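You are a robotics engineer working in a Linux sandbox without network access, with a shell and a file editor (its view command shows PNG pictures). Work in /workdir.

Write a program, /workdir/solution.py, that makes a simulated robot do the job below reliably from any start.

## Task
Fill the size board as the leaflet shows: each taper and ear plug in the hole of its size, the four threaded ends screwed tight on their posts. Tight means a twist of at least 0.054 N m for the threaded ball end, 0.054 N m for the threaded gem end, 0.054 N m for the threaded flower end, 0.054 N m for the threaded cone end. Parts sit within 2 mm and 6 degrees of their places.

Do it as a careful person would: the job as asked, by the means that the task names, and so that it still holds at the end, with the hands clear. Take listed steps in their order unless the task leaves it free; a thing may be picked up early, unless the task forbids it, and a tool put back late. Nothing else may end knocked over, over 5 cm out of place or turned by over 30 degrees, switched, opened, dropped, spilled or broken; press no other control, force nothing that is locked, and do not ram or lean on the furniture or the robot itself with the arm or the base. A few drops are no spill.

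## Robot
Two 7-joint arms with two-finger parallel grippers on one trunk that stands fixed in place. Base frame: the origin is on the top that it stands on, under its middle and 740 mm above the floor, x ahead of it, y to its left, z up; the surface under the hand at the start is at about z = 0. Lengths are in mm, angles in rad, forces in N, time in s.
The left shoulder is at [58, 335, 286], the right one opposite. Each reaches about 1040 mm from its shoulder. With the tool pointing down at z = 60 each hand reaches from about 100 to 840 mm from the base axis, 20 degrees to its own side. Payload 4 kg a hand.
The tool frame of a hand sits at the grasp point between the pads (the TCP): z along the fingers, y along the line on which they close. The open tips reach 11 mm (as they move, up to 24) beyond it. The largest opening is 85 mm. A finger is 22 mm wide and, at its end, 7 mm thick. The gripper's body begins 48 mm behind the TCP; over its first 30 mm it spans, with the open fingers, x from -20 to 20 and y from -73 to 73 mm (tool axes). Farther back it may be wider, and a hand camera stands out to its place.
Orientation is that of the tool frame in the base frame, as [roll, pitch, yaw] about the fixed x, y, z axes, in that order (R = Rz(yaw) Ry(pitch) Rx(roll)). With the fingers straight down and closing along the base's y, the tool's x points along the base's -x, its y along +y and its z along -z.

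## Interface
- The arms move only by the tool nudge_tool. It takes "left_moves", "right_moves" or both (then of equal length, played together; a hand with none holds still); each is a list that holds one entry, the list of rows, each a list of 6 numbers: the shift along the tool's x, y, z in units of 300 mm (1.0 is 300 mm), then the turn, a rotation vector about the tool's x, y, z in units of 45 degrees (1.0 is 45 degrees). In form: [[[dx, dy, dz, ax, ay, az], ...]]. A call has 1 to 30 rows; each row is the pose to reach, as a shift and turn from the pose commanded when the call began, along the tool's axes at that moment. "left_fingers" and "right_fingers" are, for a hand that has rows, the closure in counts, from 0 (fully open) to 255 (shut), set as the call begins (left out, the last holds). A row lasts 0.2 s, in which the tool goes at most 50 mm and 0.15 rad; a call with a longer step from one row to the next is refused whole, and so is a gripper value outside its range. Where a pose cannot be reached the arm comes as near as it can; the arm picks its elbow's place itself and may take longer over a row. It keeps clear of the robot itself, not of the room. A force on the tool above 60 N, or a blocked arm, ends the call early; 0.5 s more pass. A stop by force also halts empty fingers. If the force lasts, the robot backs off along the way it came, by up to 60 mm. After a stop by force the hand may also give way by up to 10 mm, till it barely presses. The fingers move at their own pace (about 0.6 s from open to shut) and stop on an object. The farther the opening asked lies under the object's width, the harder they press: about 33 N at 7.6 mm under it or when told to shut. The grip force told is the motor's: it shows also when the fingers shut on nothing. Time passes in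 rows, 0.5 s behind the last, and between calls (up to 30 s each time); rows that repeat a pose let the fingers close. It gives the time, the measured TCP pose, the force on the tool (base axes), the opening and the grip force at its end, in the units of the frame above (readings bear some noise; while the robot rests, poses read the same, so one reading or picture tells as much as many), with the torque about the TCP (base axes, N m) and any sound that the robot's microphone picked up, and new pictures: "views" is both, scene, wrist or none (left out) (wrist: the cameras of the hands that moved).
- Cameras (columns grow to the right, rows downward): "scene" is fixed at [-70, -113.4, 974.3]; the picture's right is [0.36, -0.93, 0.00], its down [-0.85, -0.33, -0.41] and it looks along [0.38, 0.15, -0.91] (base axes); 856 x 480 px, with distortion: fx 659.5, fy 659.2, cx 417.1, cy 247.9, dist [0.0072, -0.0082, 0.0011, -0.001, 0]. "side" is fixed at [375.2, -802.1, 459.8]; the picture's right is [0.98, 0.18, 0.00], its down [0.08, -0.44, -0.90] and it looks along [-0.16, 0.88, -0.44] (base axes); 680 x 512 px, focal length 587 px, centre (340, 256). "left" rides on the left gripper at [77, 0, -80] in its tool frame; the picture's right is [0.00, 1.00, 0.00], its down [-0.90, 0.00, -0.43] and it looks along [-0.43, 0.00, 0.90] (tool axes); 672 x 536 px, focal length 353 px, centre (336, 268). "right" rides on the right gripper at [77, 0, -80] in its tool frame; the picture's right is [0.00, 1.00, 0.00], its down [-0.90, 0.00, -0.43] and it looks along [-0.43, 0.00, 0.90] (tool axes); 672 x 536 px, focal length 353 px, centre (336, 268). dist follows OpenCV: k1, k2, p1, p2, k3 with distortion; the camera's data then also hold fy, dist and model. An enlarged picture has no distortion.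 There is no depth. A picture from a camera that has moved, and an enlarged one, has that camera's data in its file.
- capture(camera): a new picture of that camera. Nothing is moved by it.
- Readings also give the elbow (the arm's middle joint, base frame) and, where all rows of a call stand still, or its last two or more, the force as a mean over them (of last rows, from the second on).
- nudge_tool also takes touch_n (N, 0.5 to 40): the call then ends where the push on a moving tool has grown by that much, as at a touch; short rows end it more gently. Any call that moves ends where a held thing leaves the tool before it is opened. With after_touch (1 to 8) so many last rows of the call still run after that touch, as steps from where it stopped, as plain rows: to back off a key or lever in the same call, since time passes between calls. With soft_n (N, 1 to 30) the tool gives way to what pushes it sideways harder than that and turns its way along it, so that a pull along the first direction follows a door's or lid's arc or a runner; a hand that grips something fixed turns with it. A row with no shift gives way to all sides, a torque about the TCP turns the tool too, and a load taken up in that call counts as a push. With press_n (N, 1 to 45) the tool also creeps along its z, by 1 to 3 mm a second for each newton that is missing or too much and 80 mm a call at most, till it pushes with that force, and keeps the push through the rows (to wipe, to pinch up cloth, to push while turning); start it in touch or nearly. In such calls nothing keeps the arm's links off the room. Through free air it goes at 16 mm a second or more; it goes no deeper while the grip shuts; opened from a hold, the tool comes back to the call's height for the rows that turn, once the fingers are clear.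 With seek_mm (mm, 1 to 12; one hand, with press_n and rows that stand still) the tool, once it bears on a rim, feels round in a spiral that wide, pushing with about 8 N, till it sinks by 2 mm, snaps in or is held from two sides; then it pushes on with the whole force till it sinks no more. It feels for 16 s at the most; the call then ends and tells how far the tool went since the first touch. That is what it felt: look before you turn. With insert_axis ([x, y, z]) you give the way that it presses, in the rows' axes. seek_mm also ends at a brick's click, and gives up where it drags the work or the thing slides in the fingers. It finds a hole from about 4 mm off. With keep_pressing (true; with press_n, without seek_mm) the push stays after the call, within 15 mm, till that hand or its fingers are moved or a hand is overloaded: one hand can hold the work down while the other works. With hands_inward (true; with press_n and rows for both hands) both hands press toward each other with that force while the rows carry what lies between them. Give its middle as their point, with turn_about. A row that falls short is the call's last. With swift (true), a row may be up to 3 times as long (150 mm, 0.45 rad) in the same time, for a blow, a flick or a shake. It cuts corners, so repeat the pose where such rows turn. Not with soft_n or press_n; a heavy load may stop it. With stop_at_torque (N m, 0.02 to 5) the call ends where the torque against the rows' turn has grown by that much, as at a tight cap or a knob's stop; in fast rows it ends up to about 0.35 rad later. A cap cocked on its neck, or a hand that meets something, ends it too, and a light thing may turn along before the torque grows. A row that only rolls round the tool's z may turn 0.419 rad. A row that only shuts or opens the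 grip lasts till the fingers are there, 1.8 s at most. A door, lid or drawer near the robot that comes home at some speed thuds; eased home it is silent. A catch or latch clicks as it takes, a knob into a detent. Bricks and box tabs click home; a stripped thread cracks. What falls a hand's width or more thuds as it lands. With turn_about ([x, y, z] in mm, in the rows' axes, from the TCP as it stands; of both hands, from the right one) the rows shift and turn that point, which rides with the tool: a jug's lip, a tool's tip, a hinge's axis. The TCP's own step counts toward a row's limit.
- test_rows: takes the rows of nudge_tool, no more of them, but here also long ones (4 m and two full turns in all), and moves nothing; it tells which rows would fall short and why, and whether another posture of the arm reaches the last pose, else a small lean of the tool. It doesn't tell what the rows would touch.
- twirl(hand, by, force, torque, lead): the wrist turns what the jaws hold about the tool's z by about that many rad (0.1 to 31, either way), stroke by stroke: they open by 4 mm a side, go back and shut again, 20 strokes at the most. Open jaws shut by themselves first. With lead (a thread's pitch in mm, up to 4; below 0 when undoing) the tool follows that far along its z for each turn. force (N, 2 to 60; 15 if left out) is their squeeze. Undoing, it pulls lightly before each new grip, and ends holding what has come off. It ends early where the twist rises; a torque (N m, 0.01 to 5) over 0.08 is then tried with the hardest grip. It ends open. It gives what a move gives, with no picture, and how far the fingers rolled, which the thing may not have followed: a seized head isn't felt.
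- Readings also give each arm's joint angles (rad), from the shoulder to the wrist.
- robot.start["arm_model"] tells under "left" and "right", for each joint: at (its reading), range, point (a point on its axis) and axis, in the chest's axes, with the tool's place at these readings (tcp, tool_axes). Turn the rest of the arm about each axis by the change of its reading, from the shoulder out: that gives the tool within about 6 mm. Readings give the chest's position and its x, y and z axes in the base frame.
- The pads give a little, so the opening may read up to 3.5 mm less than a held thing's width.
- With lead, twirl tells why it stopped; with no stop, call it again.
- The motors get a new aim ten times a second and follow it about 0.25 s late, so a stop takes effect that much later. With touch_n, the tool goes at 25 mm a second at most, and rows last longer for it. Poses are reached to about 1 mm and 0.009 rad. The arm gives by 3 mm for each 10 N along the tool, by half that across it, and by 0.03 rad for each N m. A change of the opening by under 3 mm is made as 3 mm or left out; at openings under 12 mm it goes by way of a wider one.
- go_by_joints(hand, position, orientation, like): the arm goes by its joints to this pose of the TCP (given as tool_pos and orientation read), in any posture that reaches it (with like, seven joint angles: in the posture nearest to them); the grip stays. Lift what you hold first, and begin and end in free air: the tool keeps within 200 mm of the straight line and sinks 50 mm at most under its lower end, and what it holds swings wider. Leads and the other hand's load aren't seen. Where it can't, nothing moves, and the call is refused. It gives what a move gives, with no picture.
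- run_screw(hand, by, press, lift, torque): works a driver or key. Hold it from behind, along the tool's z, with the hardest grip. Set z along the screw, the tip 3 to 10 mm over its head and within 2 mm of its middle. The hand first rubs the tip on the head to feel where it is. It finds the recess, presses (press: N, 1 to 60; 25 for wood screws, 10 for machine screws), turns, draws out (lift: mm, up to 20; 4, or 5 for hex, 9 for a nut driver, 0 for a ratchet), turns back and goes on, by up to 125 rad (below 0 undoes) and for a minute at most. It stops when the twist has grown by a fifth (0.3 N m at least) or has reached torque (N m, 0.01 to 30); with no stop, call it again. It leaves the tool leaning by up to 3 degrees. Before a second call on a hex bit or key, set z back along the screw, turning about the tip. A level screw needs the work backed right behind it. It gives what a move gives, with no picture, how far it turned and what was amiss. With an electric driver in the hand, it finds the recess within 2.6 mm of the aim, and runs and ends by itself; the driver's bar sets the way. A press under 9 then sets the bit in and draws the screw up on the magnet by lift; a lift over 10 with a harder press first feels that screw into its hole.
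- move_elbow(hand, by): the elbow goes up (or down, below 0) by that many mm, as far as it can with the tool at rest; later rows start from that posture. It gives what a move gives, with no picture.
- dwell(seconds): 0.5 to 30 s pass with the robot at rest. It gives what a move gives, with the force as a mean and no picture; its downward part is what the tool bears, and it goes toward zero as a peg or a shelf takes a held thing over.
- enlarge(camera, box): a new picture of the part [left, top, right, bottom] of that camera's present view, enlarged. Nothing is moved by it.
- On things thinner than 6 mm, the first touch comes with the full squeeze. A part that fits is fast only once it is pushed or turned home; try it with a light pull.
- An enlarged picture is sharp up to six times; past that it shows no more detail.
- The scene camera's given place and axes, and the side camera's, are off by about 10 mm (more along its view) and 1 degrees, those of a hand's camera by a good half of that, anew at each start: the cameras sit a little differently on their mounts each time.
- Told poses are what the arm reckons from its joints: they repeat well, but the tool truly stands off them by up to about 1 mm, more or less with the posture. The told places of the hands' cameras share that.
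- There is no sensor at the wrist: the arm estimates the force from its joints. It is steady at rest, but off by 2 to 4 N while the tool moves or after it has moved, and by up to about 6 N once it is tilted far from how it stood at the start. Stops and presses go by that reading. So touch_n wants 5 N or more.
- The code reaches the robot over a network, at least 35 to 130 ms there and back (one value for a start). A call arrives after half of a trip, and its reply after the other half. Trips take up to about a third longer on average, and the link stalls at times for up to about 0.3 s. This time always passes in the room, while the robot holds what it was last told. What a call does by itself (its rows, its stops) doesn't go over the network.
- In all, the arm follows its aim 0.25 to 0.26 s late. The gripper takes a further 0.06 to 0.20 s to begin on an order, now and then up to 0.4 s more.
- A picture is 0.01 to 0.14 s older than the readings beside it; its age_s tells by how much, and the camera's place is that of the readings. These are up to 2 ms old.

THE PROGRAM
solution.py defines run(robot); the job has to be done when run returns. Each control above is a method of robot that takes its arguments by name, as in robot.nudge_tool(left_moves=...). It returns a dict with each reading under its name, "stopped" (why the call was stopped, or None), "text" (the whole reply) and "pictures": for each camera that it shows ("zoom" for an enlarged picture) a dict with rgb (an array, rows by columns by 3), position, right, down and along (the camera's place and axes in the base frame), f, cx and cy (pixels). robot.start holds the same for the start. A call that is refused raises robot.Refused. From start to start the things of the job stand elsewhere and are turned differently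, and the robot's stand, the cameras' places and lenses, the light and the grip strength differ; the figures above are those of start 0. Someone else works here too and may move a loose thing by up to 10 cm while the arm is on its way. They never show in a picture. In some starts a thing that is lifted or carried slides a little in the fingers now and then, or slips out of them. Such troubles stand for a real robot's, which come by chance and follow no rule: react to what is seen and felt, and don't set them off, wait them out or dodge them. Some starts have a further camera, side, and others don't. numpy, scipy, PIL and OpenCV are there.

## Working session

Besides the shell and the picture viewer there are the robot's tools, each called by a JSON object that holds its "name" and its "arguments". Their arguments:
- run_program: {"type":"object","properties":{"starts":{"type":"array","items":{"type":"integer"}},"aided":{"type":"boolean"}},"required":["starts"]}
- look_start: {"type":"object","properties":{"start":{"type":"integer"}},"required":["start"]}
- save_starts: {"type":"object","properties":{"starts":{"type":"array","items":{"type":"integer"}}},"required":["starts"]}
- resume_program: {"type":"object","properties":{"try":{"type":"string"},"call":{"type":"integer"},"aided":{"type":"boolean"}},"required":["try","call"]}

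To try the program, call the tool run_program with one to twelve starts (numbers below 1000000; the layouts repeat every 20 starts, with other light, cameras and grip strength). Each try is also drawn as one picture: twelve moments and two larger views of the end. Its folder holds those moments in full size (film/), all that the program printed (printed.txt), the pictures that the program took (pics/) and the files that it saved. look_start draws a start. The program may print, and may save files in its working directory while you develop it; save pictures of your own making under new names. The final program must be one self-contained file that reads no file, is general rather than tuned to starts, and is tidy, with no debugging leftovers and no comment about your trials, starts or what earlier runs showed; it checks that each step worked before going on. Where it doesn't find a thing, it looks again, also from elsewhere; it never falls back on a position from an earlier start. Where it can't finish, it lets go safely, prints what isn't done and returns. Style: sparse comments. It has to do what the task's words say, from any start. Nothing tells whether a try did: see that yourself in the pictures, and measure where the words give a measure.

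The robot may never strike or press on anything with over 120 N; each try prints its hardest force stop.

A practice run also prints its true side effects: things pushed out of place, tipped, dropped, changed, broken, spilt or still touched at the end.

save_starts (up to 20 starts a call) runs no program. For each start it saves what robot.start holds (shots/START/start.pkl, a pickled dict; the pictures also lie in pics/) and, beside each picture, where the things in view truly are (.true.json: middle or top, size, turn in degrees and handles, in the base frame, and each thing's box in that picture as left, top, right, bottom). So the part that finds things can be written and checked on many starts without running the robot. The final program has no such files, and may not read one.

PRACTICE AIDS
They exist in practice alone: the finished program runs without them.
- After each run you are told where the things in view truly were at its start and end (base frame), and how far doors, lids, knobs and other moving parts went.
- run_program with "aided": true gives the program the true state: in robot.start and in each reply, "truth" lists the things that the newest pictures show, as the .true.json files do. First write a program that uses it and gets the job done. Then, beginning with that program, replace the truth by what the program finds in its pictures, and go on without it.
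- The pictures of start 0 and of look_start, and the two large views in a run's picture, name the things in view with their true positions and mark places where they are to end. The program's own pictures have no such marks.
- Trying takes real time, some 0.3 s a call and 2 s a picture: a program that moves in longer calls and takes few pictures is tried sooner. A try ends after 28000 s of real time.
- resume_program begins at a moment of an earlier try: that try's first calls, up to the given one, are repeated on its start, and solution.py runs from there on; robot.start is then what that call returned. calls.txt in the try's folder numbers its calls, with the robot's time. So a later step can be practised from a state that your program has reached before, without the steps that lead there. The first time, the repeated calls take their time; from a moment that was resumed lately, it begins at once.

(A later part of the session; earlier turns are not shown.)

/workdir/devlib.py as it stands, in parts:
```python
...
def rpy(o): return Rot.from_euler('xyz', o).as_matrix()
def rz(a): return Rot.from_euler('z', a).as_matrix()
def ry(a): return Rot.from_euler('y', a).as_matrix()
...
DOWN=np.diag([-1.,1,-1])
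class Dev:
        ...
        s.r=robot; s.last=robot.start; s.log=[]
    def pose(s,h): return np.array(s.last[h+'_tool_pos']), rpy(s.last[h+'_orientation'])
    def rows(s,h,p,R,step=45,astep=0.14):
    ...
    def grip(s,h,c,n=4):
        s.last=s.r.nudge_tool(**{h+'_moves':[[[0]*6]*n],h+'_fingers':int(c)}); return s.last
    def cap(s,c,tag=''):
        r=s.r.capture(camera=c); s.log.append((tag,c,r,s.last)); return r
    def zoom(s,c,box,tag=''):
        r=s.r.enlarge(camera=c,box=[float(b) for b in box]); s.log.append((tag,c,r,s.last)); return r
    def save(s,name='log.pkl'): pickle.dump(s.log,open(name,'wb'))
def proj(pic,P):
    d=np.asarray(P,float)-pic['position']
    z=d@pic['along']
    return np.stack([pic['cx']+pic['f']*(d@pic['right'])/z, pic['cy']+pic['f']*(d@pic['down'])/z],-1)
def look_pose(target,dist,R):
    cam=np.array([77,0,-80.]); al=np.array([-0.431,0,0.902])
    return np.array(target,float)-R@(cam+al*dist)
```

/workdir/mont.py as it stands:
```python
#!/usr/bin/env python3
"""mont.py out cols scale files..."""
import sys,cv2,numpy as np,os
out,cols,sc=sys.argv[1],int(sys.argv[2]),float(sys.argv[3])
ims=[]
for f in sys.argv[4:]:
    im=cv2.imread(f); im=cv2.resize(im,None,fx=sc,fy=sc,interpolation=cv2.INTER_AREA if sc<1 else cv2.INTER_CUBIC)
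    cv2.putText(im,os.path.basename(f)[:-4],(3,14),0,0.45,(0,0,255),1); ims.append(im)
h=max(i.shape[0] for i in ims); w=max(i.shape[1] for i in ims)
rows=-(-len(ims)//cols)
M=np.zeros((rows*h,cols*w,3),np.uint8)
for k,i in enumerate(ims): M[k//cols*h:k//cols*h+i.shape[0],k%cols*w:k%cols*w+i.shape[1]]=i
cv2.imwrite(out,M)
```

View /workdir/tmp/m.png

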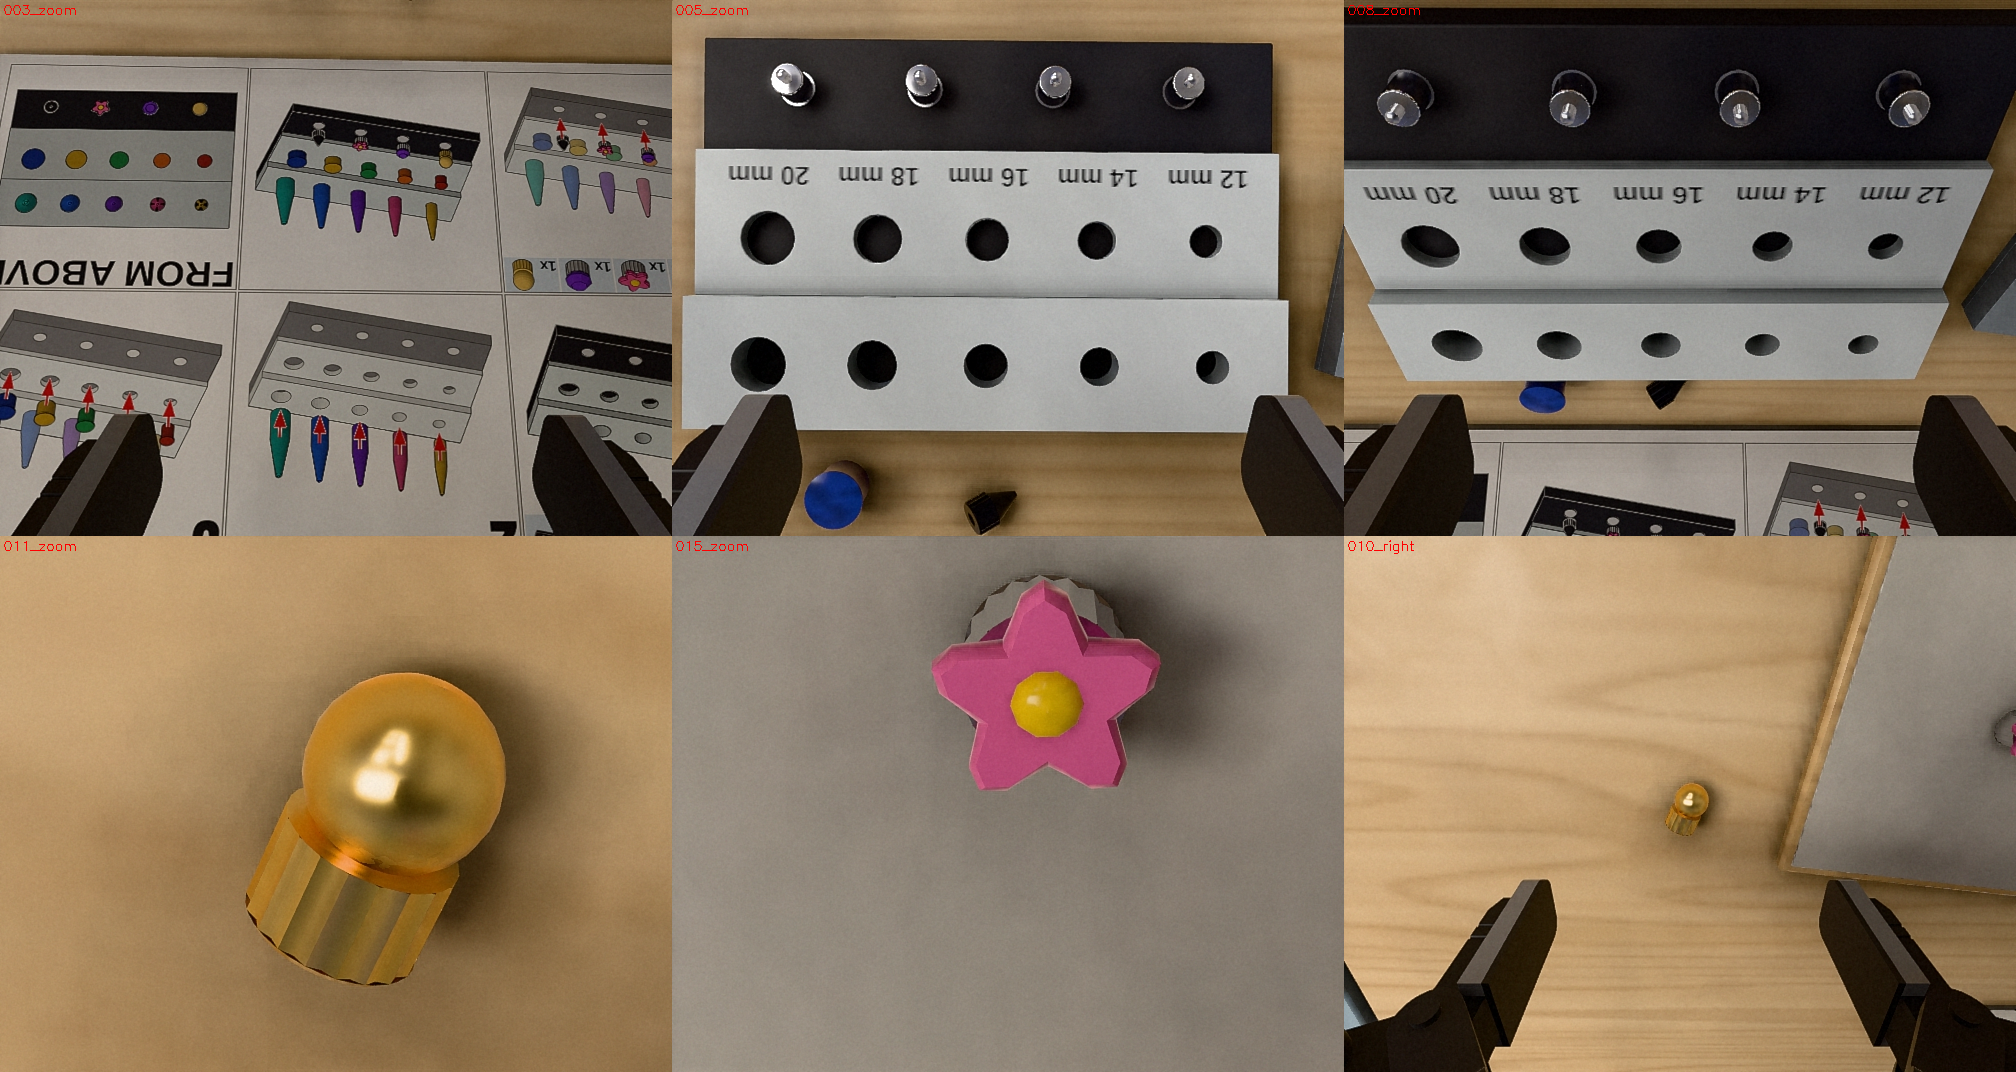

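```bash
cd /workdir
cat > kin.py <<'EOF'
import numpy as np
from scipy.spatial.transform import Rotation as Rot
def turn(axis, angle):
    k=np.array([[0,-axis[2],axis[1]],[axis[2],0,-axis[0]],[-axis[1],axis[0],0.]])
    a=np.asarray(angle,float)[...,None,None]
    return np.eye(3)+np.sin(a)*k+(1-np.cos(a))*(k@k)
EX,EY,EZ=np.eye(3)
def unit(v): return v/np.linalg.norm(v,axis=-1,keepdims=True)
def wrap(a): return (a+np.pi)%(2*np.pi)-np.pi
def zyz(R,flip):
    b=np.arccos(np.clip(R[...,2,2],-1,1))*flip
    return np.arctan2(flip*R[...,1,2],flip*R[...,0,2]),b,np.arctan2(flip*R[...,2,1],-flip*R[...,2,0])
class Chain:
    def __init__(s,start,hand):
        m=start['arm_model'][hand]
        C=np.array(start['chest axes']).T; o=np.array(start['chest position'])
        s.limits=np.array(m['range'])
        s.points=np.array(m['point'])@C.T+o; s.axes=unit(np.array(m['axis'])@C.T)
        s.tcp=C@m['tcp']+o; s.frame=C@np.array(m['tool_axes']).T
        s.tcp,s.frame,s.points,s.axes=s.forward(-np.array(m['at']))
        s.signs=np.sign(s.axes[np.arange(7),[2,1,2,1,2,1,2]])
        s.upper=s.points[3,2]-s.points[1,2]; s.fore=s.points[5,2]-s.points[3,2]; s.hand=s.tcp[2]-s.points[5,2]
        s.shoulder=np.r_[s.points[0,:2],s.points[1,2]]
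    def forward(s,q):
        R=np.eye(3); t=np.zeros(3); P=[];A=[]
        for i in range(7):
            p=R@s.points[i]+t+np.zeros(q.shape[:-1]+(3,)); P.append(p); A.append(R@s.axes[i]+0*p)
            R=R@turn(s.axes[i],q[...,i]); t=p-R@s.points[i]
        return R@s.tcp+t,R@s.frame,np.stack(P,-2),np.stack(A,-2)
    def _solve(s,p,R,swivel,flip1,flip2):
        w=p-s.hand*R[...,2]-s.shoulder
        d=np.linalg.norm(w,axis=-1); u=w/d[...,None]
        bend=np.arccos(np.clip((d*d-s.upper**2-s.fore**2)/(2*s.upper*s.fore),-1,1))
        lift=np.arctan2(s.fore*np.sin(bend),s.upper+s.fore*np.cos(bend))
        y0=unit(np.cross(EZ,u)); up=np.cross(u,y0)
        v=np.cos(swivel)[...,None]*up+np.sin(swivel)[...,None]*y0
        z=np.cos(lift)[...,None]*u+np.sin(lift)[...,None]*v
        y=np.cross(v,u)
        U=np.stack([np.cross(y,z),y,z],-1)
        W=np.swapaxes(U@turn(EY,bend),-1,-2)@R@s.frame.T
        return np.stack(np.broadcast_arrays(*zyz(U,flip1),bend,*zyz(W,flip2)),-1)*s.signs
    def inverse(s,p,R,swivel,flip1=1,flip2=1):
        swivel=np.asarray(swivel,float)
        aim=p
        for _ in range(3):
            q=s._solve(aim,R,swivel,flip1,flip2)
            miss=p-s.forward(q)[0]; aim=aim+miss
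        return q,np.linalg.norm(miss,axis=-1)
if __name__=='__main__':
    import pickle
    for i in (0,1,8):
      st=pickle.load(open(f'shots/{i}/start.pkl','rb'))
      for h in ('left','right'):
        c=Chain(st,h); np.set_printoptions(precision=2,suppress=True,linewidth=150)
        if i==0: print(c.points,c.tcp,c.frame,c.signs,c.upper,c.fore,c.hand)
        q=np.array(st[h+'_joint angles']); p,R,P,A=c.forward(q); print(h,p,st[h+'_tool_pos'],q)
        sw=np.linspace(-1,1,41); Q,m=c.inverse(p,R,sw); k=np.abs(Q-q).sum(1).argmin(); print(sw[k],Q[k],m[k])
EOF
python3 kin.py; python3 - <<'EOF'
import pickle,json,glob
seen=set()
for f in glob.glob('/workdir/shots/*/pics/*.true.json'):
    for t in json.load(open(f))['things']:
        if t['name'] not in seen: seen.add(t['name']); print(t)
L={}
for f in glob.glob('/workdir/shots/*/pics/*.true.json'):
    for t in json.load(open(f))['things']:
        if t['name'] in('leaflet','size board'): L[(t['name'],int(f.split('/')[3]))]=(t['centre'],t['yaw'])
for k in sorted(L): print(k,L[k])
EOF
```

```text
[[  60.03  329.98  157.6 ]
 [  60.04  335.32  285.9 ]
 [  60.    341.69  496.33]
 [  59.9   335.32  706.73]
 [  59.89  328.94  915.24]
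 [  59.91  328.77 1021.15]
 [  59.89  328.63 1188.55]] [  59.81  328.65 1330.65] [[-1. -0. -0.]
 [ 0. -1. -0.]
 [-0. -0.  1.]] [-1.  1.  1.  1.  1.  1.  1.] 420.82540323668024 314.42748406683927 309.5001364120551
left [424.01 178.85 318.14] [423.7, 179.1, 317.7] [-0.3   0.34 -0.96  1.56  0.28  1.38  2.46]
0.3500000000000001 [-0.29  0.33 -0.93  1.56  0.27  1.38  2.47] 0.03466475629323259
[[  59.77 -330.02  157.6 ]
 [  59.75 -335.38  285.9 ]
 [  59.77 -341.71  496.29]
 [  59.66 -335.31  706.68]
 [  59.71 -328.95  915.12]
 [  59.68 -328.84 1021.04]
 [  59.62 -328.6  1188.44]] [  59.61 -328.53 1330.54] [[-1. -0. -0.]
 [ 0. -1. -0.]
 [-0. -0.  1.]] [ 1.  1. -1.  1. -1.  1. -1.] 420.7792316237676 314.36193884737463 309.5001060828332
right [ 473.77 -266.46  319.8 ] [473.8, -266.8, 319.9] [-0.64  0.59 -1.36  1.48  0.58  1.53  2.44]
-0.75 [-0.63  0.58 -1.35  1.48  0.57  1.52  2.44] 0.021138144764797598
left [434.35 149.77 281.21] [434.4, 149.5, 280.6] [-0.03  0.35 -0.66  1.59  0.23  1.27  2.48]
0.25 [-0.01  0.35 -0.63  1.59  0.21  1.27  2.49] 0.013271684108556293
right [ 553.56 -384.5   244.65] [553.9, -384.0, 244.5] [ 0.42  0.6   0.91  1.43 -0.48  1.34 -2.62]
0.55 [ 0.42  0.61  0.92  1.43 -0.49  1.34 -2.62] 0.010802109981470973
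left [422.06 342.26 330.51] [422.3, 342.7, 330.7] [ 2.08 -0.73  1.3   1.67  0.7   1.67  2.37]
0.050000000000000044 [-0.26  0.14 -0.26  1.64  0.04  1.37  3.14] 0.007889205651693704
right [450.97 -88.67 262.02] [450.8, -88.9, 261.9] [ 0.21  0.45 -0.51  1.49  0.22  1.26  2.39]
-0.25 [ 0.21  0.45 -0.51  1.49  0.22  1.26  2.39] 0.00494072209429299
{'name': 'stretching taper', 'centre': [343.0, 241.0, 37.0], 'size': [12.0, 12.0, 65.0], 'yaw': -116.0, 'tilt': 0, 'foot_top_z': [4.0, 69.0], 'box': [415, 209, 422, 238]}
{'name': 'stone ear plug', 'centre': [257.0, -423.0, 10.0], 'size': [14.0, 14.0, 20.0], 'yaw': 91.0, 'tilt': 0, 'foot_top_z': [0.0, 20.0], 'box': [230, 461, 245, 485]}
{'name': 'threaded ball end', 'centre': [400.0, -286.0, 7.0], 'size': [15.0, 15.0, 22.0], 'yaw': 121.0, 'tilt': 88, 'foot_top_z': [-2.0, 17.0], 'box': [395, 405, 416, 420]}
{'name': 'threaded gem end', 'centre': [147.0, -10.0, 8.0], 'size': [16.0, 16.0, 16.0], 'yaw': 85.0, 'tilt': 0, 'foot_top_z': [0.0, 16.0], 'box': [270, 279, 280, 291]}
{'name': 'threaded flower end', 'centre': [421.0, -75.0, 7.0], 'size': [19.0, 18.0, 14.0], 'yaw': 124.0, 'tilt': 0, 'foot_top_z': [0.0, 14.0], 'box': [439, 319, 452, 331]}
{'name': 'threaded cone end', 'centre': [191.0, -379.0, 6.0], 'size': [14.0, 14.0, 22.0], 'yaw': 84.0, 'tilt': 115, 'foot_top_z': [-6.0, 17.0], 'box': [188, 431, 203, 447]}
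{'name': 'pompom keyring', 'centre': [649.0, -360.0, 309.0], 'size': [82.0, 115.0, 78.0], 'yaw': -94.0, 'tilt': 90, 'foot_top_z': [252.0, 367.0], 'box': [659, 174, 680, 251]}
{'name': 'suede tassel', 'centre': [649.0, 300.0, 305.0], 'size': [31.0, 124.0, 30.0], 'yaw': -86.0, 'tilt': 90, 'foot_top_z': [242.0, 367.0], 'box': [598, 40, 622, 118]}
{'name': 'leaflet', 'centre': [561.0, 25.0, 133.0], 'size': [420.0, 193.0, 265.0], 'yaw': -92.0, 'tilt': 0, 'foot_top_z': [0.0, 265.0], 'box': [173, 0, 437, 143]}
{'name': 'size board', 'centre': [305.0, -80.0, 14.0], 'size': [224.0, 150.0, 28.0], 'yaw': -90.0, 'tilt': 0, 'foot_top_z': [0.0, 28.0], 'box': [255, 258, 418, 356]}
('leaflet', 8) ([561.0, 25.0, 133.0], -92.0)
('leaflet', 11) ([579.0, -107.0, 133.0], -86.0)
('leaflet', 12) ([573.0, -79.0, 133.0], -87.0)
('leaflet', 14) ([567.0, -68.0, 133.0], -88.0)
('leaflet', 17) ([588.0, -29.0, 133.0], -92.0)
('leaflet', 19) ([599.0, -19.0, 133.0], -89.0)
('size board', 11) ([305.0, -80.0, 14.0], -90.0)
```

```bash
cd /workdir; cat >> devlib.py <<'EOF'
from kin import *
def best_q(ch,p,R,q0=None):
    sw=np.linspace(-1.3,1.3,27); best=None
    for f1 in (1,-1):
      for f2 in (1,-1):
        Q,m=ch.inverse(np.array(p,float),R,sw,f1,f2)
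        marg=np.minimum(Q-ch.limits[:,0],ch.limits[:,1]-Q).min(1)
        c=sw**2+5*np.maximum(0,0.3-marg)+(0 if q0 is None else 0.1*np.abs(Q-q0).sum(1))+1e3*((marg<0.01)|(m>2))+(f1<0)
        k=c.argmin()
        if best is None or c[k]<best[0]: best=(c[k],Q[k])
    return best[1] if best[0]<500 else None
def goj(s,h,p,R,verbose=False):
    if not hasattr(s,'ch'): s.ch={k:Chain(s.r.start,k) for k in ('left','right')}
    q=best_q(s.ch[h],p,R,np.array(s.last[h+'_joint angles']))
    if q is None: print('no ik',h,p); return False
    t=s.last['clock']
    try: s.last=s.r.go_by_joints(hand=h,position=[float(v) for v in p],orientation=[float(v) for v in Rot.from_matrix(R).as_euler('xyz')],like=[float(v) for v in q])
    except s.r.Refused as e: print('refused',h,p,e); return False
    pp,RR=s.pose(h)
    print('goj',h,np.round(p),'err',np.round(pp-p,1),'rot',np.round(Rot.from_matrix(RR@R.T).magnitude(),3),'dq',np.round(np.array(s.last[h+'_joint angles'])-q,2),'dt',round(s.last['clock']-t,1),s.last['stopped'])
    if verbose: print(s.last['text'])
    return True
Dev.goj=goj
def view_R(az,el):
    """tool orientation for a camera looking along azimuth az, el rad off the vertical"""
    return rz(az)@ry(0.4456-el)@DOWN
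def zoom_at(s,h,P,half,tag=''):
    p,R=s.pose(h)
    pic=dict(position=p+R@[77,0,-80.],right=R@[0,1,0],down=R@[-.902,0,-.431],along=R@[-.431,0,.902],f=352.7,cx=336,cy=268)
    u=proj(pic,P); w=max(56,half*352.7/((np.array(P)-pic['position'])@pic['along'])); hh=w*536/672
    cx=np.clip(u[0],w,672-w); cy=np.clip(u[1],hh,536-hh)
    return s.zoom(h,[cx-w,cy-hh,cx+w,cy+hh],tag)
Dev.zoom_at=zoom_at
EOF
cat > solution.py <<'EOF'
import sys,os,time
sys.path.insert(0,'/workdir')
from devlib import *
def run(robot):
    d=Dev(robot)
    B=[255,20,20]
    park={'left':[380,420,330],'right':[400,-380,330]}
    d.goj('left',park['left'],DOWN,True)
    for h,sg in (('right',1),('left',-1)):
        for az,el,dist in ((0,0,260),(0,0.5,250),(sg*1.0,0.2,260),(sg*1.57,0.6,260),(sg*2.3,0.3,260),(sg*3.0,0.2,260),(-sg*0.8,0.1,260),(-sg*1.57,0.0,260),(sg*0.8,0.7,260)):
            R=view_R(az,el)
            if d.goj(h,look_pose(B,dist,R),R): d.zoom_at(h,B,150,'board')
        d.goj(h,park[h],DOWN)
    # hand seen from the other hand
    d.goj('left',[300,120,200],DOWN)
    R=view_R(np.pi/2,1.5); d.goj('right',look_pose([300,120,300],400,R),R)
    d.zoom_at('right',[300,120,300],200,'hand')
    d.grip('left',215); d.zoom_at('right',[300,120,230],90,'hand')
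    d.goj('left',[300,120,200],rz(-np.pi/2)@DOWN); d.zoom_at('right',[300,120,300],200,'hand');d.zoom_at('right',[300,120,230],90,'hand')
    d.grip('left',0); d.zoom_at('right',[300,120,230],90,'hand')
    d.goj('left',park['left'],DOWN)
    R=view_R(np.pi,1.1); d.goj('right',look_pose([20,0,100],400,R),R); d.zoom_at('right',[20,0,100],220,'mast')
    R=view_R(np.pi*0.62,1.1); d.goj('right',look_pose([20,0,100],400,R),R); d.zoom_at('right',[20,0,100],220,'mast'); d.cap('right','mast')
    d.save()
EOF
```

```text
(no output)
```

{"name": "run_program", "arguments": {"starts": [0]}}

```text
start 0: the program ran to its end; ended at 198 s after 55 calls; force stops 0; side effects: none; picture: runs/003_start0/film.png
truly, at the start (base frame, mm): stretching taper middle [259.0, 260.0, 37.0], turned -101.0 degrees; stone ear plug middle [155.0, -213.0, 19.0], turned -93.0 degrees; stretching taper middle [311.0, 273.0, 38.0], turned -101.0 degrees; stone ear plug middle [416.0, -243.0, 10.0], turned 41.0 degrees; stretching taper middle [251.0, 216.0, 40.0], turned -101.0 degrees; stone ear plug middle [95.0, -123.0, 10.0], turned 100.0 degrees; stretching taper middle [293.0, 185.0, 41.0], turned -101.0 degrees; stone ear plug middle [94.0, 23.0, 10.0], turned -87.0 degrees; stretching taper middle [306.0, 375.0, 39.0], turned -107.0 degrees; stone ear plug middle [360.0, -39.0, 10.0], turned -171.0 degrees; threaded ball end middle [266.0, -377.0, 7.0], turned -106.0 degrees; threaded gem end middle [133.0, -35.0, 8.0], turned -20.0 degrees; threaded flower end middle [229.0, -252.0, 16.0], turned 164.0 degrees; threaded cone end middle [367.0, 23.0, 6.0], turned 89.0 degrees; pompom keyring middle [599.0, -310.0, 309.0], turned -94.0 degrees; pompom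 keyring middle [599.0, -400.0, 309.0], turned -89.0 degrees
truly, at the end (base frame, mm): stretching taper middle [259.0, 260.0, 37.0], turned -101.0 degrees; stone ear plug middle [155.0, -213.0, 19.0], turned -93.0 degrees; stretching taper middle [311.0, 273.0, 38.0], turned -101.0 degrees; stone ear plug middle [416.0, -243.0, 10.0], turned 41.0 degrees; stretching taper middle [251.0, 216.0, 40.0], turned -101.0 degrees; stone ear plug middle [95.0, -123.0, 10.0], turned 100.0 degrees; stretching taper middle [293.0, 185.0, 41.0], turned -101.0 degrees; stone ear plug middle [94.0, 23.0, 10.0], turned -87.0 degrees; stretching taper middle [306.0, 375.0, 39.0], turned -107.0 degrees; stone ear plug middle [360.0, -39.0, 10.0], turned -171.0 degrees; threaded ball end middle [266.0, -377.0, 7.0], turned -106.0 degrees; threaded gem end middle [133.0, -35.0, 8.0], turned -20.0 degrees; threaded flower end middle [229.0, -252.0, 16.0], turned 164.0 degrees; threaded cone end middle [367.0, 23.0, 6.0], turned 89.0 degrees; size board middle [255.0, 20.0, 14.0], turned -90.0 degrees; leaflet middle [504.0, -4.0, 133.0], turned -91.0 degrees
-0.1 -0.3 -0.3] rot 0.007 dq [ 0.01  0.    0.01 -0.   -0.01  0.    0.02] dt 1.8 None
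goj right [251.  21. 178.] err [-0.3 -0.  -0.2] rot 0.004 dq [ 0.01 -0.    0.01  0.   -0.   -0.    0.  ] dt 2.2 None
goj right [268.   6. 177.] err [-0.4 -0.2 -0.5] rot 0.003 dq [-0.04  0.   -0.05  0.    0.03 -0.01 -0.02] dt 11.0 None
goj right [255. -15. 175.] err [-0.  -0.5  0.4] rot 0.003 dq [-0.   -0.   -0.   -0.    0.    0.01 -0.  ] dt 2.3 None
goj right [204. -32. 161.] err [-0.6 -0.1  0.1] rot 0.002 dq [-0.04  0.01 -0.05  0.    0.02  0.01 -0.02] dt 3.9 None
goj right [ 400 -380  330] err [0.2 0.2 0.1] rot 0.004 dq [ 0.    0.01 -0.01  0.    0.01  0.   -0.  ] dt 5.7 None
goj left [290.  20. 175.] err [-0.2  0.  -0.3] rot 0.005 dq [-0.04 -0.   -0.07  0.    0.03 -0.01 -0.04] dt 16.1 None
goj left [216.  20. 164.] err [ 0.1 -0.1 -0.1] rot 0.003 dq [-0.02  0.   -0.02 -0.    0.01  0.01 -0.01] dt 2.6 None
goj left [257.  17. 178.] err [ 0.3 -0.2 -0.7] rot 0.003 dq [-0.01  0.01 -0.02  0.    0.01 -0.   -0.01] dt 3.1 None
goj left [255.  78. 167.] err [-0.3  0.1  0.2] rot 0.004 dq [ 0.01 -0.    0.01 -0.   -0.    0.   -0.  ] dt 15.5 None
goj left [263.  29. 178.] err [0.  0.1 0.2] rot 0.005 dq [ 0.01 -0.01  0.02  0.   -0.01 -0.    0.  ] dt 2.2 None
goj left [251.  19. 178.] err [-0.5  0.4  0.2] rot 0.004 dq [-0.01  0.   -0.01 -0.    0.    0.01 -0.  ] dt 2.1 None
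goj left [268.  34. 177.] err [-0.1 -0.1 -0.1] rot 0.003 dq [-0.04  0.01 -0.06 -0.    0.03 -0.01 -0.03] dt 11.1 None
goj left [255.  55. 175.] err [-0.2 -0.2  0.2] rot 0.002 dq [-0.01  0.   -0.02  0.    0.   -0.   -0.  ] dt 2.2 None
goj left [204.  72. 161.] err [-0.4 -0.   0.1] rot 0.005 dq [-0.03  0.   -0.03 -0.    0.02  0.   -0.02] dt 3.9 None
goj left [380 420 330] err [-0.2 -0.5  0.4] rot 0.002 dq [-0.08 -0.01 -0.1   0.    0.02 -0.   -0.02] dt 15.7 None
goj left [300 120 200] err [-0.2 -0.1 -0.2] rot 0.004 dq [-0.03  0.   -0.04 -0.    0.01  0.   -0.01] dt 15.7 None
goj right [ 300. -171.  356.] err [ 0.4  0.1 -0.4] rot 0.003 dq [ 0.06 -0.    0.06 -0.   -0.    0.01  0.01] dt 11.0 None
goj left [300 120 200] err [-0.2  0.3  0. ] rot 0.004 dq [ 0.04 -0.01  0.04  0.01 -0.01 -0.01  0.01] dt 14.4 None
goj left [380 420 330] err [-0.6 -0.1  0.3] rot 0.005 dq [-0.06 -0.02 -0.08  0.    0.01 -0.01 -0.02] dt 3.7 None
goj right [267.  -0. 265.] err [ 0.1 -0.1  0.6] rot 0.003 dq [-0.01  0.   -0.01 -0.    0.   -0.   -0.  ] dt 5.2 None
refused right [ 110.78315877 -229.2920853   264.72206198] it found no way there; nothing moved
```

```bash
cd /workdir; head -24 runs/003_start0/printed.txt | cut -c1-200 | grep -v "^left_\|^right_\|chest"; P=runs/003_start0/pics; ls $P/*zoom.png | wc -l;  ./mont.py tmp/m.png 3 0.9 $(ls $P/*zoom.png | tail -6)
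```

```text
goj left [380 420 330] err [-0.5  0.4 -0.1] rot 0.004 dq [-0.05 -0.01 -0.06  0.    0.01 -0.   -0.01] dt 15.8 None
clock: 15.8
goj right [290.  20. 175.] err [-0.3 -0.1 -0.3] rot 0.002 dq [-0.03  0.   -0.05  0.    0.02 -0.01 -0.02] dt 4.0 None
goj right [216.  20. 164.] err [ 0.3 -0.1  0.4] rot 0.004 dq [-0.   -0.   -0.01  0.    0.   -0.   -0.  ] dt 2.8 None
goj right [257.  23. 178.] err [-0.4  0.  -0.2] rot 0.004 dq [-0.01  0.01 -0.02  0.    0.02  0.01 -0.02] dt 3.7 None
goj right [255. -38. 167.] err [-0.3  0.6 -0.3] rot 0.002 dq [ 0.05 -0.01  0.06  0.   -0.02 -0.    0.02] dt 16.0 None
25
```

View /workdir/tmp/m.png

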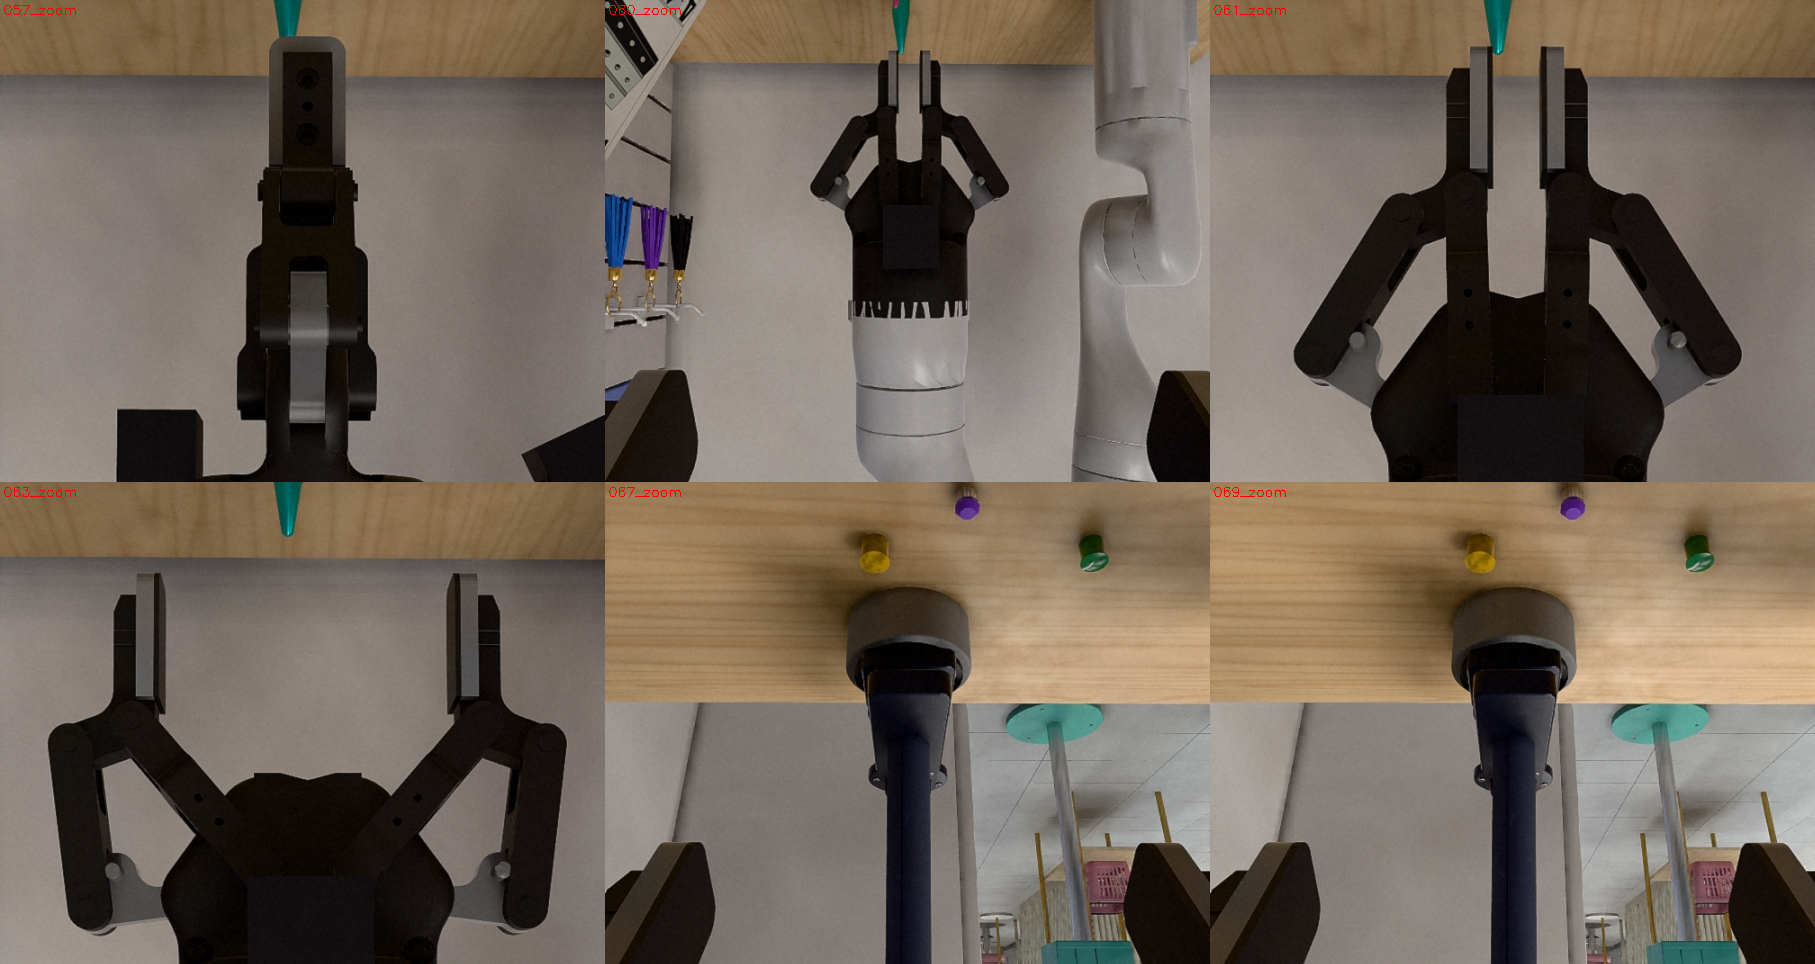

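```bash
cd /workdir; cat > ortho.py <<'EOF'
import cv2,numpy as np
def proj(pic,P):
    d=np.asarray(P,float)-pic['position']; z=d@pic['along']
    return np.stack([pic['cx']+pic['f']*(d@pic['right'])/z, pic['cy']+pic.get('fy',pic['f'])*(d@pic['down'])/z],-1)
def ortho(pic,o,u,v,ur,vr,res,grid=10,lab=20,gamma=1.0):
    U,V=np.meshgrid(np.arange(ur[0],ur[1],1/res),np.arange(vr[0],vr[1],1/res))
    P=np.array(o)+U[...,None]*np.array(u)+V[...,None]*np.array(v)
    q=(proj(pic,P)-0.5).astype(np.float32)
    im=cv2.remap(pic['rgb'][...,::-1].copy(),q[...,0],q[...,1],cv2.INTER_LINEAR)
    im=(255*(im/255.)**gamma).astype(np.uint8); g=im.copy()
    for a in np.arange(np.ceil(ur[0]/grid)*grid,ur[1],grid):
        x=int(round((a-ur[0])*res)); cv2.line(g,(x,0),(x,im.shape[0]),(0,255,255),1)
        if abs(a/lab-round(a/lab))<1e-6: cv2.putText(im,'%g'%a,(x-8,12),0,0.4,(0,0,255),1);cv2.putText(g,'%g'%a,(x-8,12),0,0.4,(0,0,255),1)
    for a in np.arange(np.ceil(vr[0]/grid)*grid,vr[1],grid):
        y=int(round((a-vr[0])*res)); cv2.line(g,(0,y),(im.shape[1],y),(0,255,255),1)
        if abs(a/lab-round(a/lab))<1e-6: cv2.putText(im,'%g'%a,(0,y+4),0,0.4,(0,0,255),1);cv2.putText(g,'%g'%a,(0,y+4),0,0.4,(0,0,255),1)
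    return cv2.addWeighted(im,0.75,g,0.25,0)
def hcat(ims):
    h=max(i.shape[0] for i in ims)
    return np.hstack([np.pad(i,((0,h-i.shape[0]),(0,4),(0,0))) for i in ims])
EOF
python3 - <<'EOF'
import pickle,cv2,numpy as np
from ortho import *
from devlib import rpy
L=[l for l in pickle.load(open('runs/003_start0/log.pkl','rb')) if l[0]=='hand']
out=[]
for k,ax,ur,vr,res in ((0,0,(-90,120),(-230,40),2.4),(2,1,(-90,90),(-230,40),2.4),(3,1,(-75,75),(-100,35),4.8)):
    tag,c,r,last=L[k]; pic=r['pictures']['zoom']; p=np.array(last['left_tool_pos']); R=rpy(last['left_orientation'])
    print(last['left_gripper_width'])
    out.append(ortho(pic,p,R[:,ax],R[:,2],ur,vr,res,gamma=0.5))
cv2.imwrite('tmp/m.png',hcat(out))
EOF
```

```text
85.1
14.1
14.1
```

View /workdir/tmp/m.png

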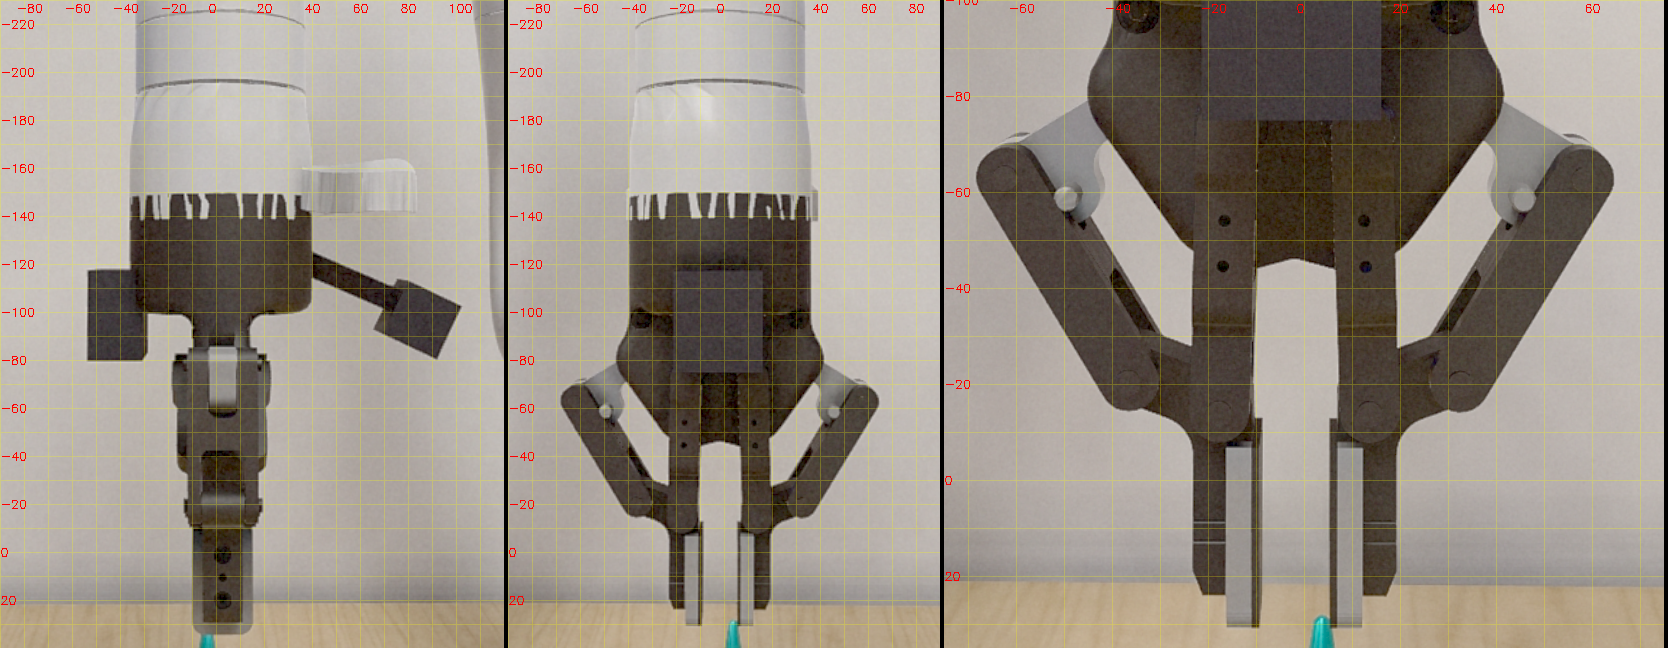

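```bash
cd /workdir
cat > tmp/ba.py <<'EOF'
import pickle,cv2,numpy as np,sys
sys.path.insert(0,'/workdir')
from ortho import *
from devlib import *
from scipy.optimize import least_squares
from scipy.ndimage import map_coordinates, gaussian_filter
np.set_printoptions(precision=2,suppress=True,linewidth=160)
L=[l for l in pickle.load(open('runs/003_start0/log.pkl','rb')) if l[0]=='board']
V=[]
for tag,c,r,last in L:
    pic=r['pictures']['zoom']; p=np.array(r.get(c+'_tool_pos',last[c+'_tool_pos'])); R=rpy(r.get(c+'_orientation',last[c+'_orientation']))
    C=np.stack([pic['right'],pic['down'],pic['along']],1)
    g=cv2.cvtColor(pic['rgb'],cv2.COLOR_RGB2GRAY).astype(float)
    V.append(dict(h=c,pic=pic,g=gaussian_filter(g,0.7),C=C,o=pic['position']))
print(L[0][2].keys()); print(R.T@(pic['position']-p),R.T@C)
def pr(v,cal,P):
    C=v['C']@Rot.from_rotvec(cal[3:6]/300).as_matrix(); o=v['o']+v['C']@cal[:3]
    d=(P-o)@C; return np.array([v['pic']['cx'],v['pic']['cy']])+v['pic']['f']*(1+cal[6]/100)*d[...,:2]/d[...,2:]
H=np.array([[x,20+y,z,r] for x,z in((304,28),(257,19)) for y,r in zip((80,40,0,-40,-80),(6.3,7.3,8.3,9.3,10.3))],float)
cal={'left':np.zeros(7),'right':np.zeros(7)}
# coarse: blobs
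obs=[]
for vi,v in enumerate(V):
    g=v['g']; bg=cv2.morphologyEx(g.astype(np.uint8),cv2.MORPH_CLOSE,np.ones((61,61)))
    n,lab,st,ce=cv2.connectedComponentsWithStats(((g<0.72*bg)&(bg>90)).astype(np.uint8))
    ok=[k for k in range(1,n) if st[k,4]>200 and st[k,4]>0.6*st[k,2]*st[k,3] and st[k,2]<80 and st[k,3]<80]
    u=pr(v,cal[v['h']],H[:,:3])
    for j in range(10):
        d=np.linalg.norm(ce[ok]+0.5-u[j],axis=1)
        if d.min()<30: obs.append((vi,j,ce[ok][d.argmin()]+0.5))
def unpack(x): return {'left':x[:7],'right':x[7:14]},x[14:].reshape(10,4)
def f(x):
    c,Hh=unpack(x); return np.r_[np.concatenate([pr(V[vi],c[V[vi]['h']],Hh[j,:3])-u for vi,j,u in obs]),x[[6,13]]*10]
x=least_squares(f,np.r_[np.zeros(14),H.ravel()],loss='soft_l1').x
th=np.linspace(0,2*np.pi,48,endpoint=False); ring=np.stack([np.cos(th),np.sin(th),0*th],1)
def edges(v,c,Hh,rng):
    u=pr(v,c,Hh[:,None,:3]+Hh[:,None,3:]*ring); t=np.roll(u,-1,1)-np.roll(u,1,1); n=unit(t[...,::-1]*[1,-1]); n*=np.sign((n*(u-u.mean(1,keepdims=True))).sum(-1))[...,None]
    s=np.arange(-rng,rng+.01,0.25); q=u[...,None,:]+s[:,None]*n[...,None,:]-0.5
    I=map_coordinates(v['g'],[q[...,1],q[...,0]],order=1); D=I[...,4:]-I[...,:-4]; k=D.argmax(-1)
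    w=np.maximum(D-0.6*D.max(-1,keepdims=True),0); off=(w*s[2:-2]).sum(-1)/(w.sum(-1)+1e-9)
    return u+off[...,None]*n,n,(D.max(-1)>6)&(I[...,-1]>70)
for rng in (5,3,3):
    c,Hh=unpack(x); E=[edges(v,c[v['h']],Hh,rng) for v in V]
    def f(x,split=False):
        c,Hh=unpack(x); o=[(((pr(v,c[v['h']],Hh[:,None,:3]+Hh[:,None,3:]*ring)-e)*n).sum(-1))[ok] for v,(e,n,ok) in zip(V,E)]
        return o if split else np.concatenate(o)
    x=least_squares(f,x,loss='soft_l1').x
c,Hh=unpack(x); print(c); print(Hh); print([round(float(np.sqrt((o**2).mean())),2) for o in f(x,True)])
# per view board shift
for v,(e,n,ok) in zip(V,E):
    g=lambda t:(((pr(v,c[v['h']],Hh[:,None,:3]+t[:3]+np.cross(t[3:]/1000,Hh[:,None,:3]-[280,20,24])+Hh[:,None,3:]*ring)-e)*n).sum(-1))[ok]
    s=least_squares(g,np.zeros(6),loss='soft_l1'); print(v['h'],s.x,ok.sum(),np.sqrt((s.fun**2).mean()).round(2))
pickle.dump((c,Hh),open('tmp/cal0.pkl','wb'))
EOF
python3 tmp/ba.py
```

```text
dict_keys(['stopped', 'text', '1.65 times; it has an f, cx and cy of its own', 'pictures'])
[ 77.12  -0.83 -80.35] [[ 0.   -0.9  -0.43]
 [ 1.    0.   -0.  ]
 [ 0.   -0.43  0.9 ]]
{'left': array([-2.17, -1.33, 22.92,  1.85,  1.67, -0.59, -3.91]), 'right': array([-3.57, -0.99, 27.35, -1.64,  2.06, -1.22, -3.87])}
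[[ 300.75   95.97   32.73  -54.93]
 [ 303.38   58.77   28.13  -71.07]
 [ 302.58   19.86   27.6  -103.07]
 [ 304.94  -18.61   18.76    3.37]
 [ 304.63  -65.53   24.59  103.91]
 [ 257.16   96.75   20.37  -38.07]
 [ 260.23   59.13   19.25   94.21]
 [ 261.71   18.57   18.27   82.84]
 [ 257.42  -20.     19.53  106.79]
 [ 257.35  -60.35   20.74  -37.21]]
[1.41, 1.45, 1.43, 1.38, 1.56, 1.56, 1.31, 1.31, 1.48, 1.25, 1.16, 1.51, 1.44, 1.12, 1.48, 1.05, 1.34, 1.56]
right [ 0.19 -0.49 -0.15 14.47  6.94  0.26] 28 1.22
right [  0.19  -0.05   0.18  -8.3  -11.07  -7.96] 67 1.28
right [ 0.16  0.02  0.05 15.38 11.86 10.5 ] 29 1.15
right [-0.35  0.88 -1.29  4.21  8.67  4.01] 41 1.2
right [  0.09  -0.25   0.57   6.26 -40.93  -3.01] 15 1.42
right [  0.33  -0.59   0.64  13.94 -33.74  -5.24] 21 1.26
right [-0.09  0.05  0.23  7.4  19.06  8.18] 38 1.04
right [-0.04 -0.54  0.12  6.   12.44 -7.23] 21 1.13
right [ 0.19  0.21 -0.48 -7.33  5.76 -4.98] 68 1.38
left [  0.01   0.43   0.83 -16.5  -19.92   1.22] 26 1.01
left [ 0.2   0.08 -0.23  0.7  -8.24 -1.09] 56 1.14
left [-0.34  0.37 -0.   -3.02 21.16  3.97] 29 1.23
left [ 0.12 -0.32  0.3   0.55 -1.05 -3.45] 31 1.29
left [ -0.16   0.05  -0.98 -18.19  21.46  -2.02] 28 0.85
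left [  0.09  -0.01   0.82   6.17 -56.44  -0.93] 20 1.02
left [-0.01  0.19 -0.06 -2.42  8.58  2.11] 29 0.96
left [ 0.04  0.25  0.07 -8.45 -2.07 -3.05] 28 1.27
left [-0.04 -0.11 -0.15  1.38 14.77  0.36] 42 1.49
```

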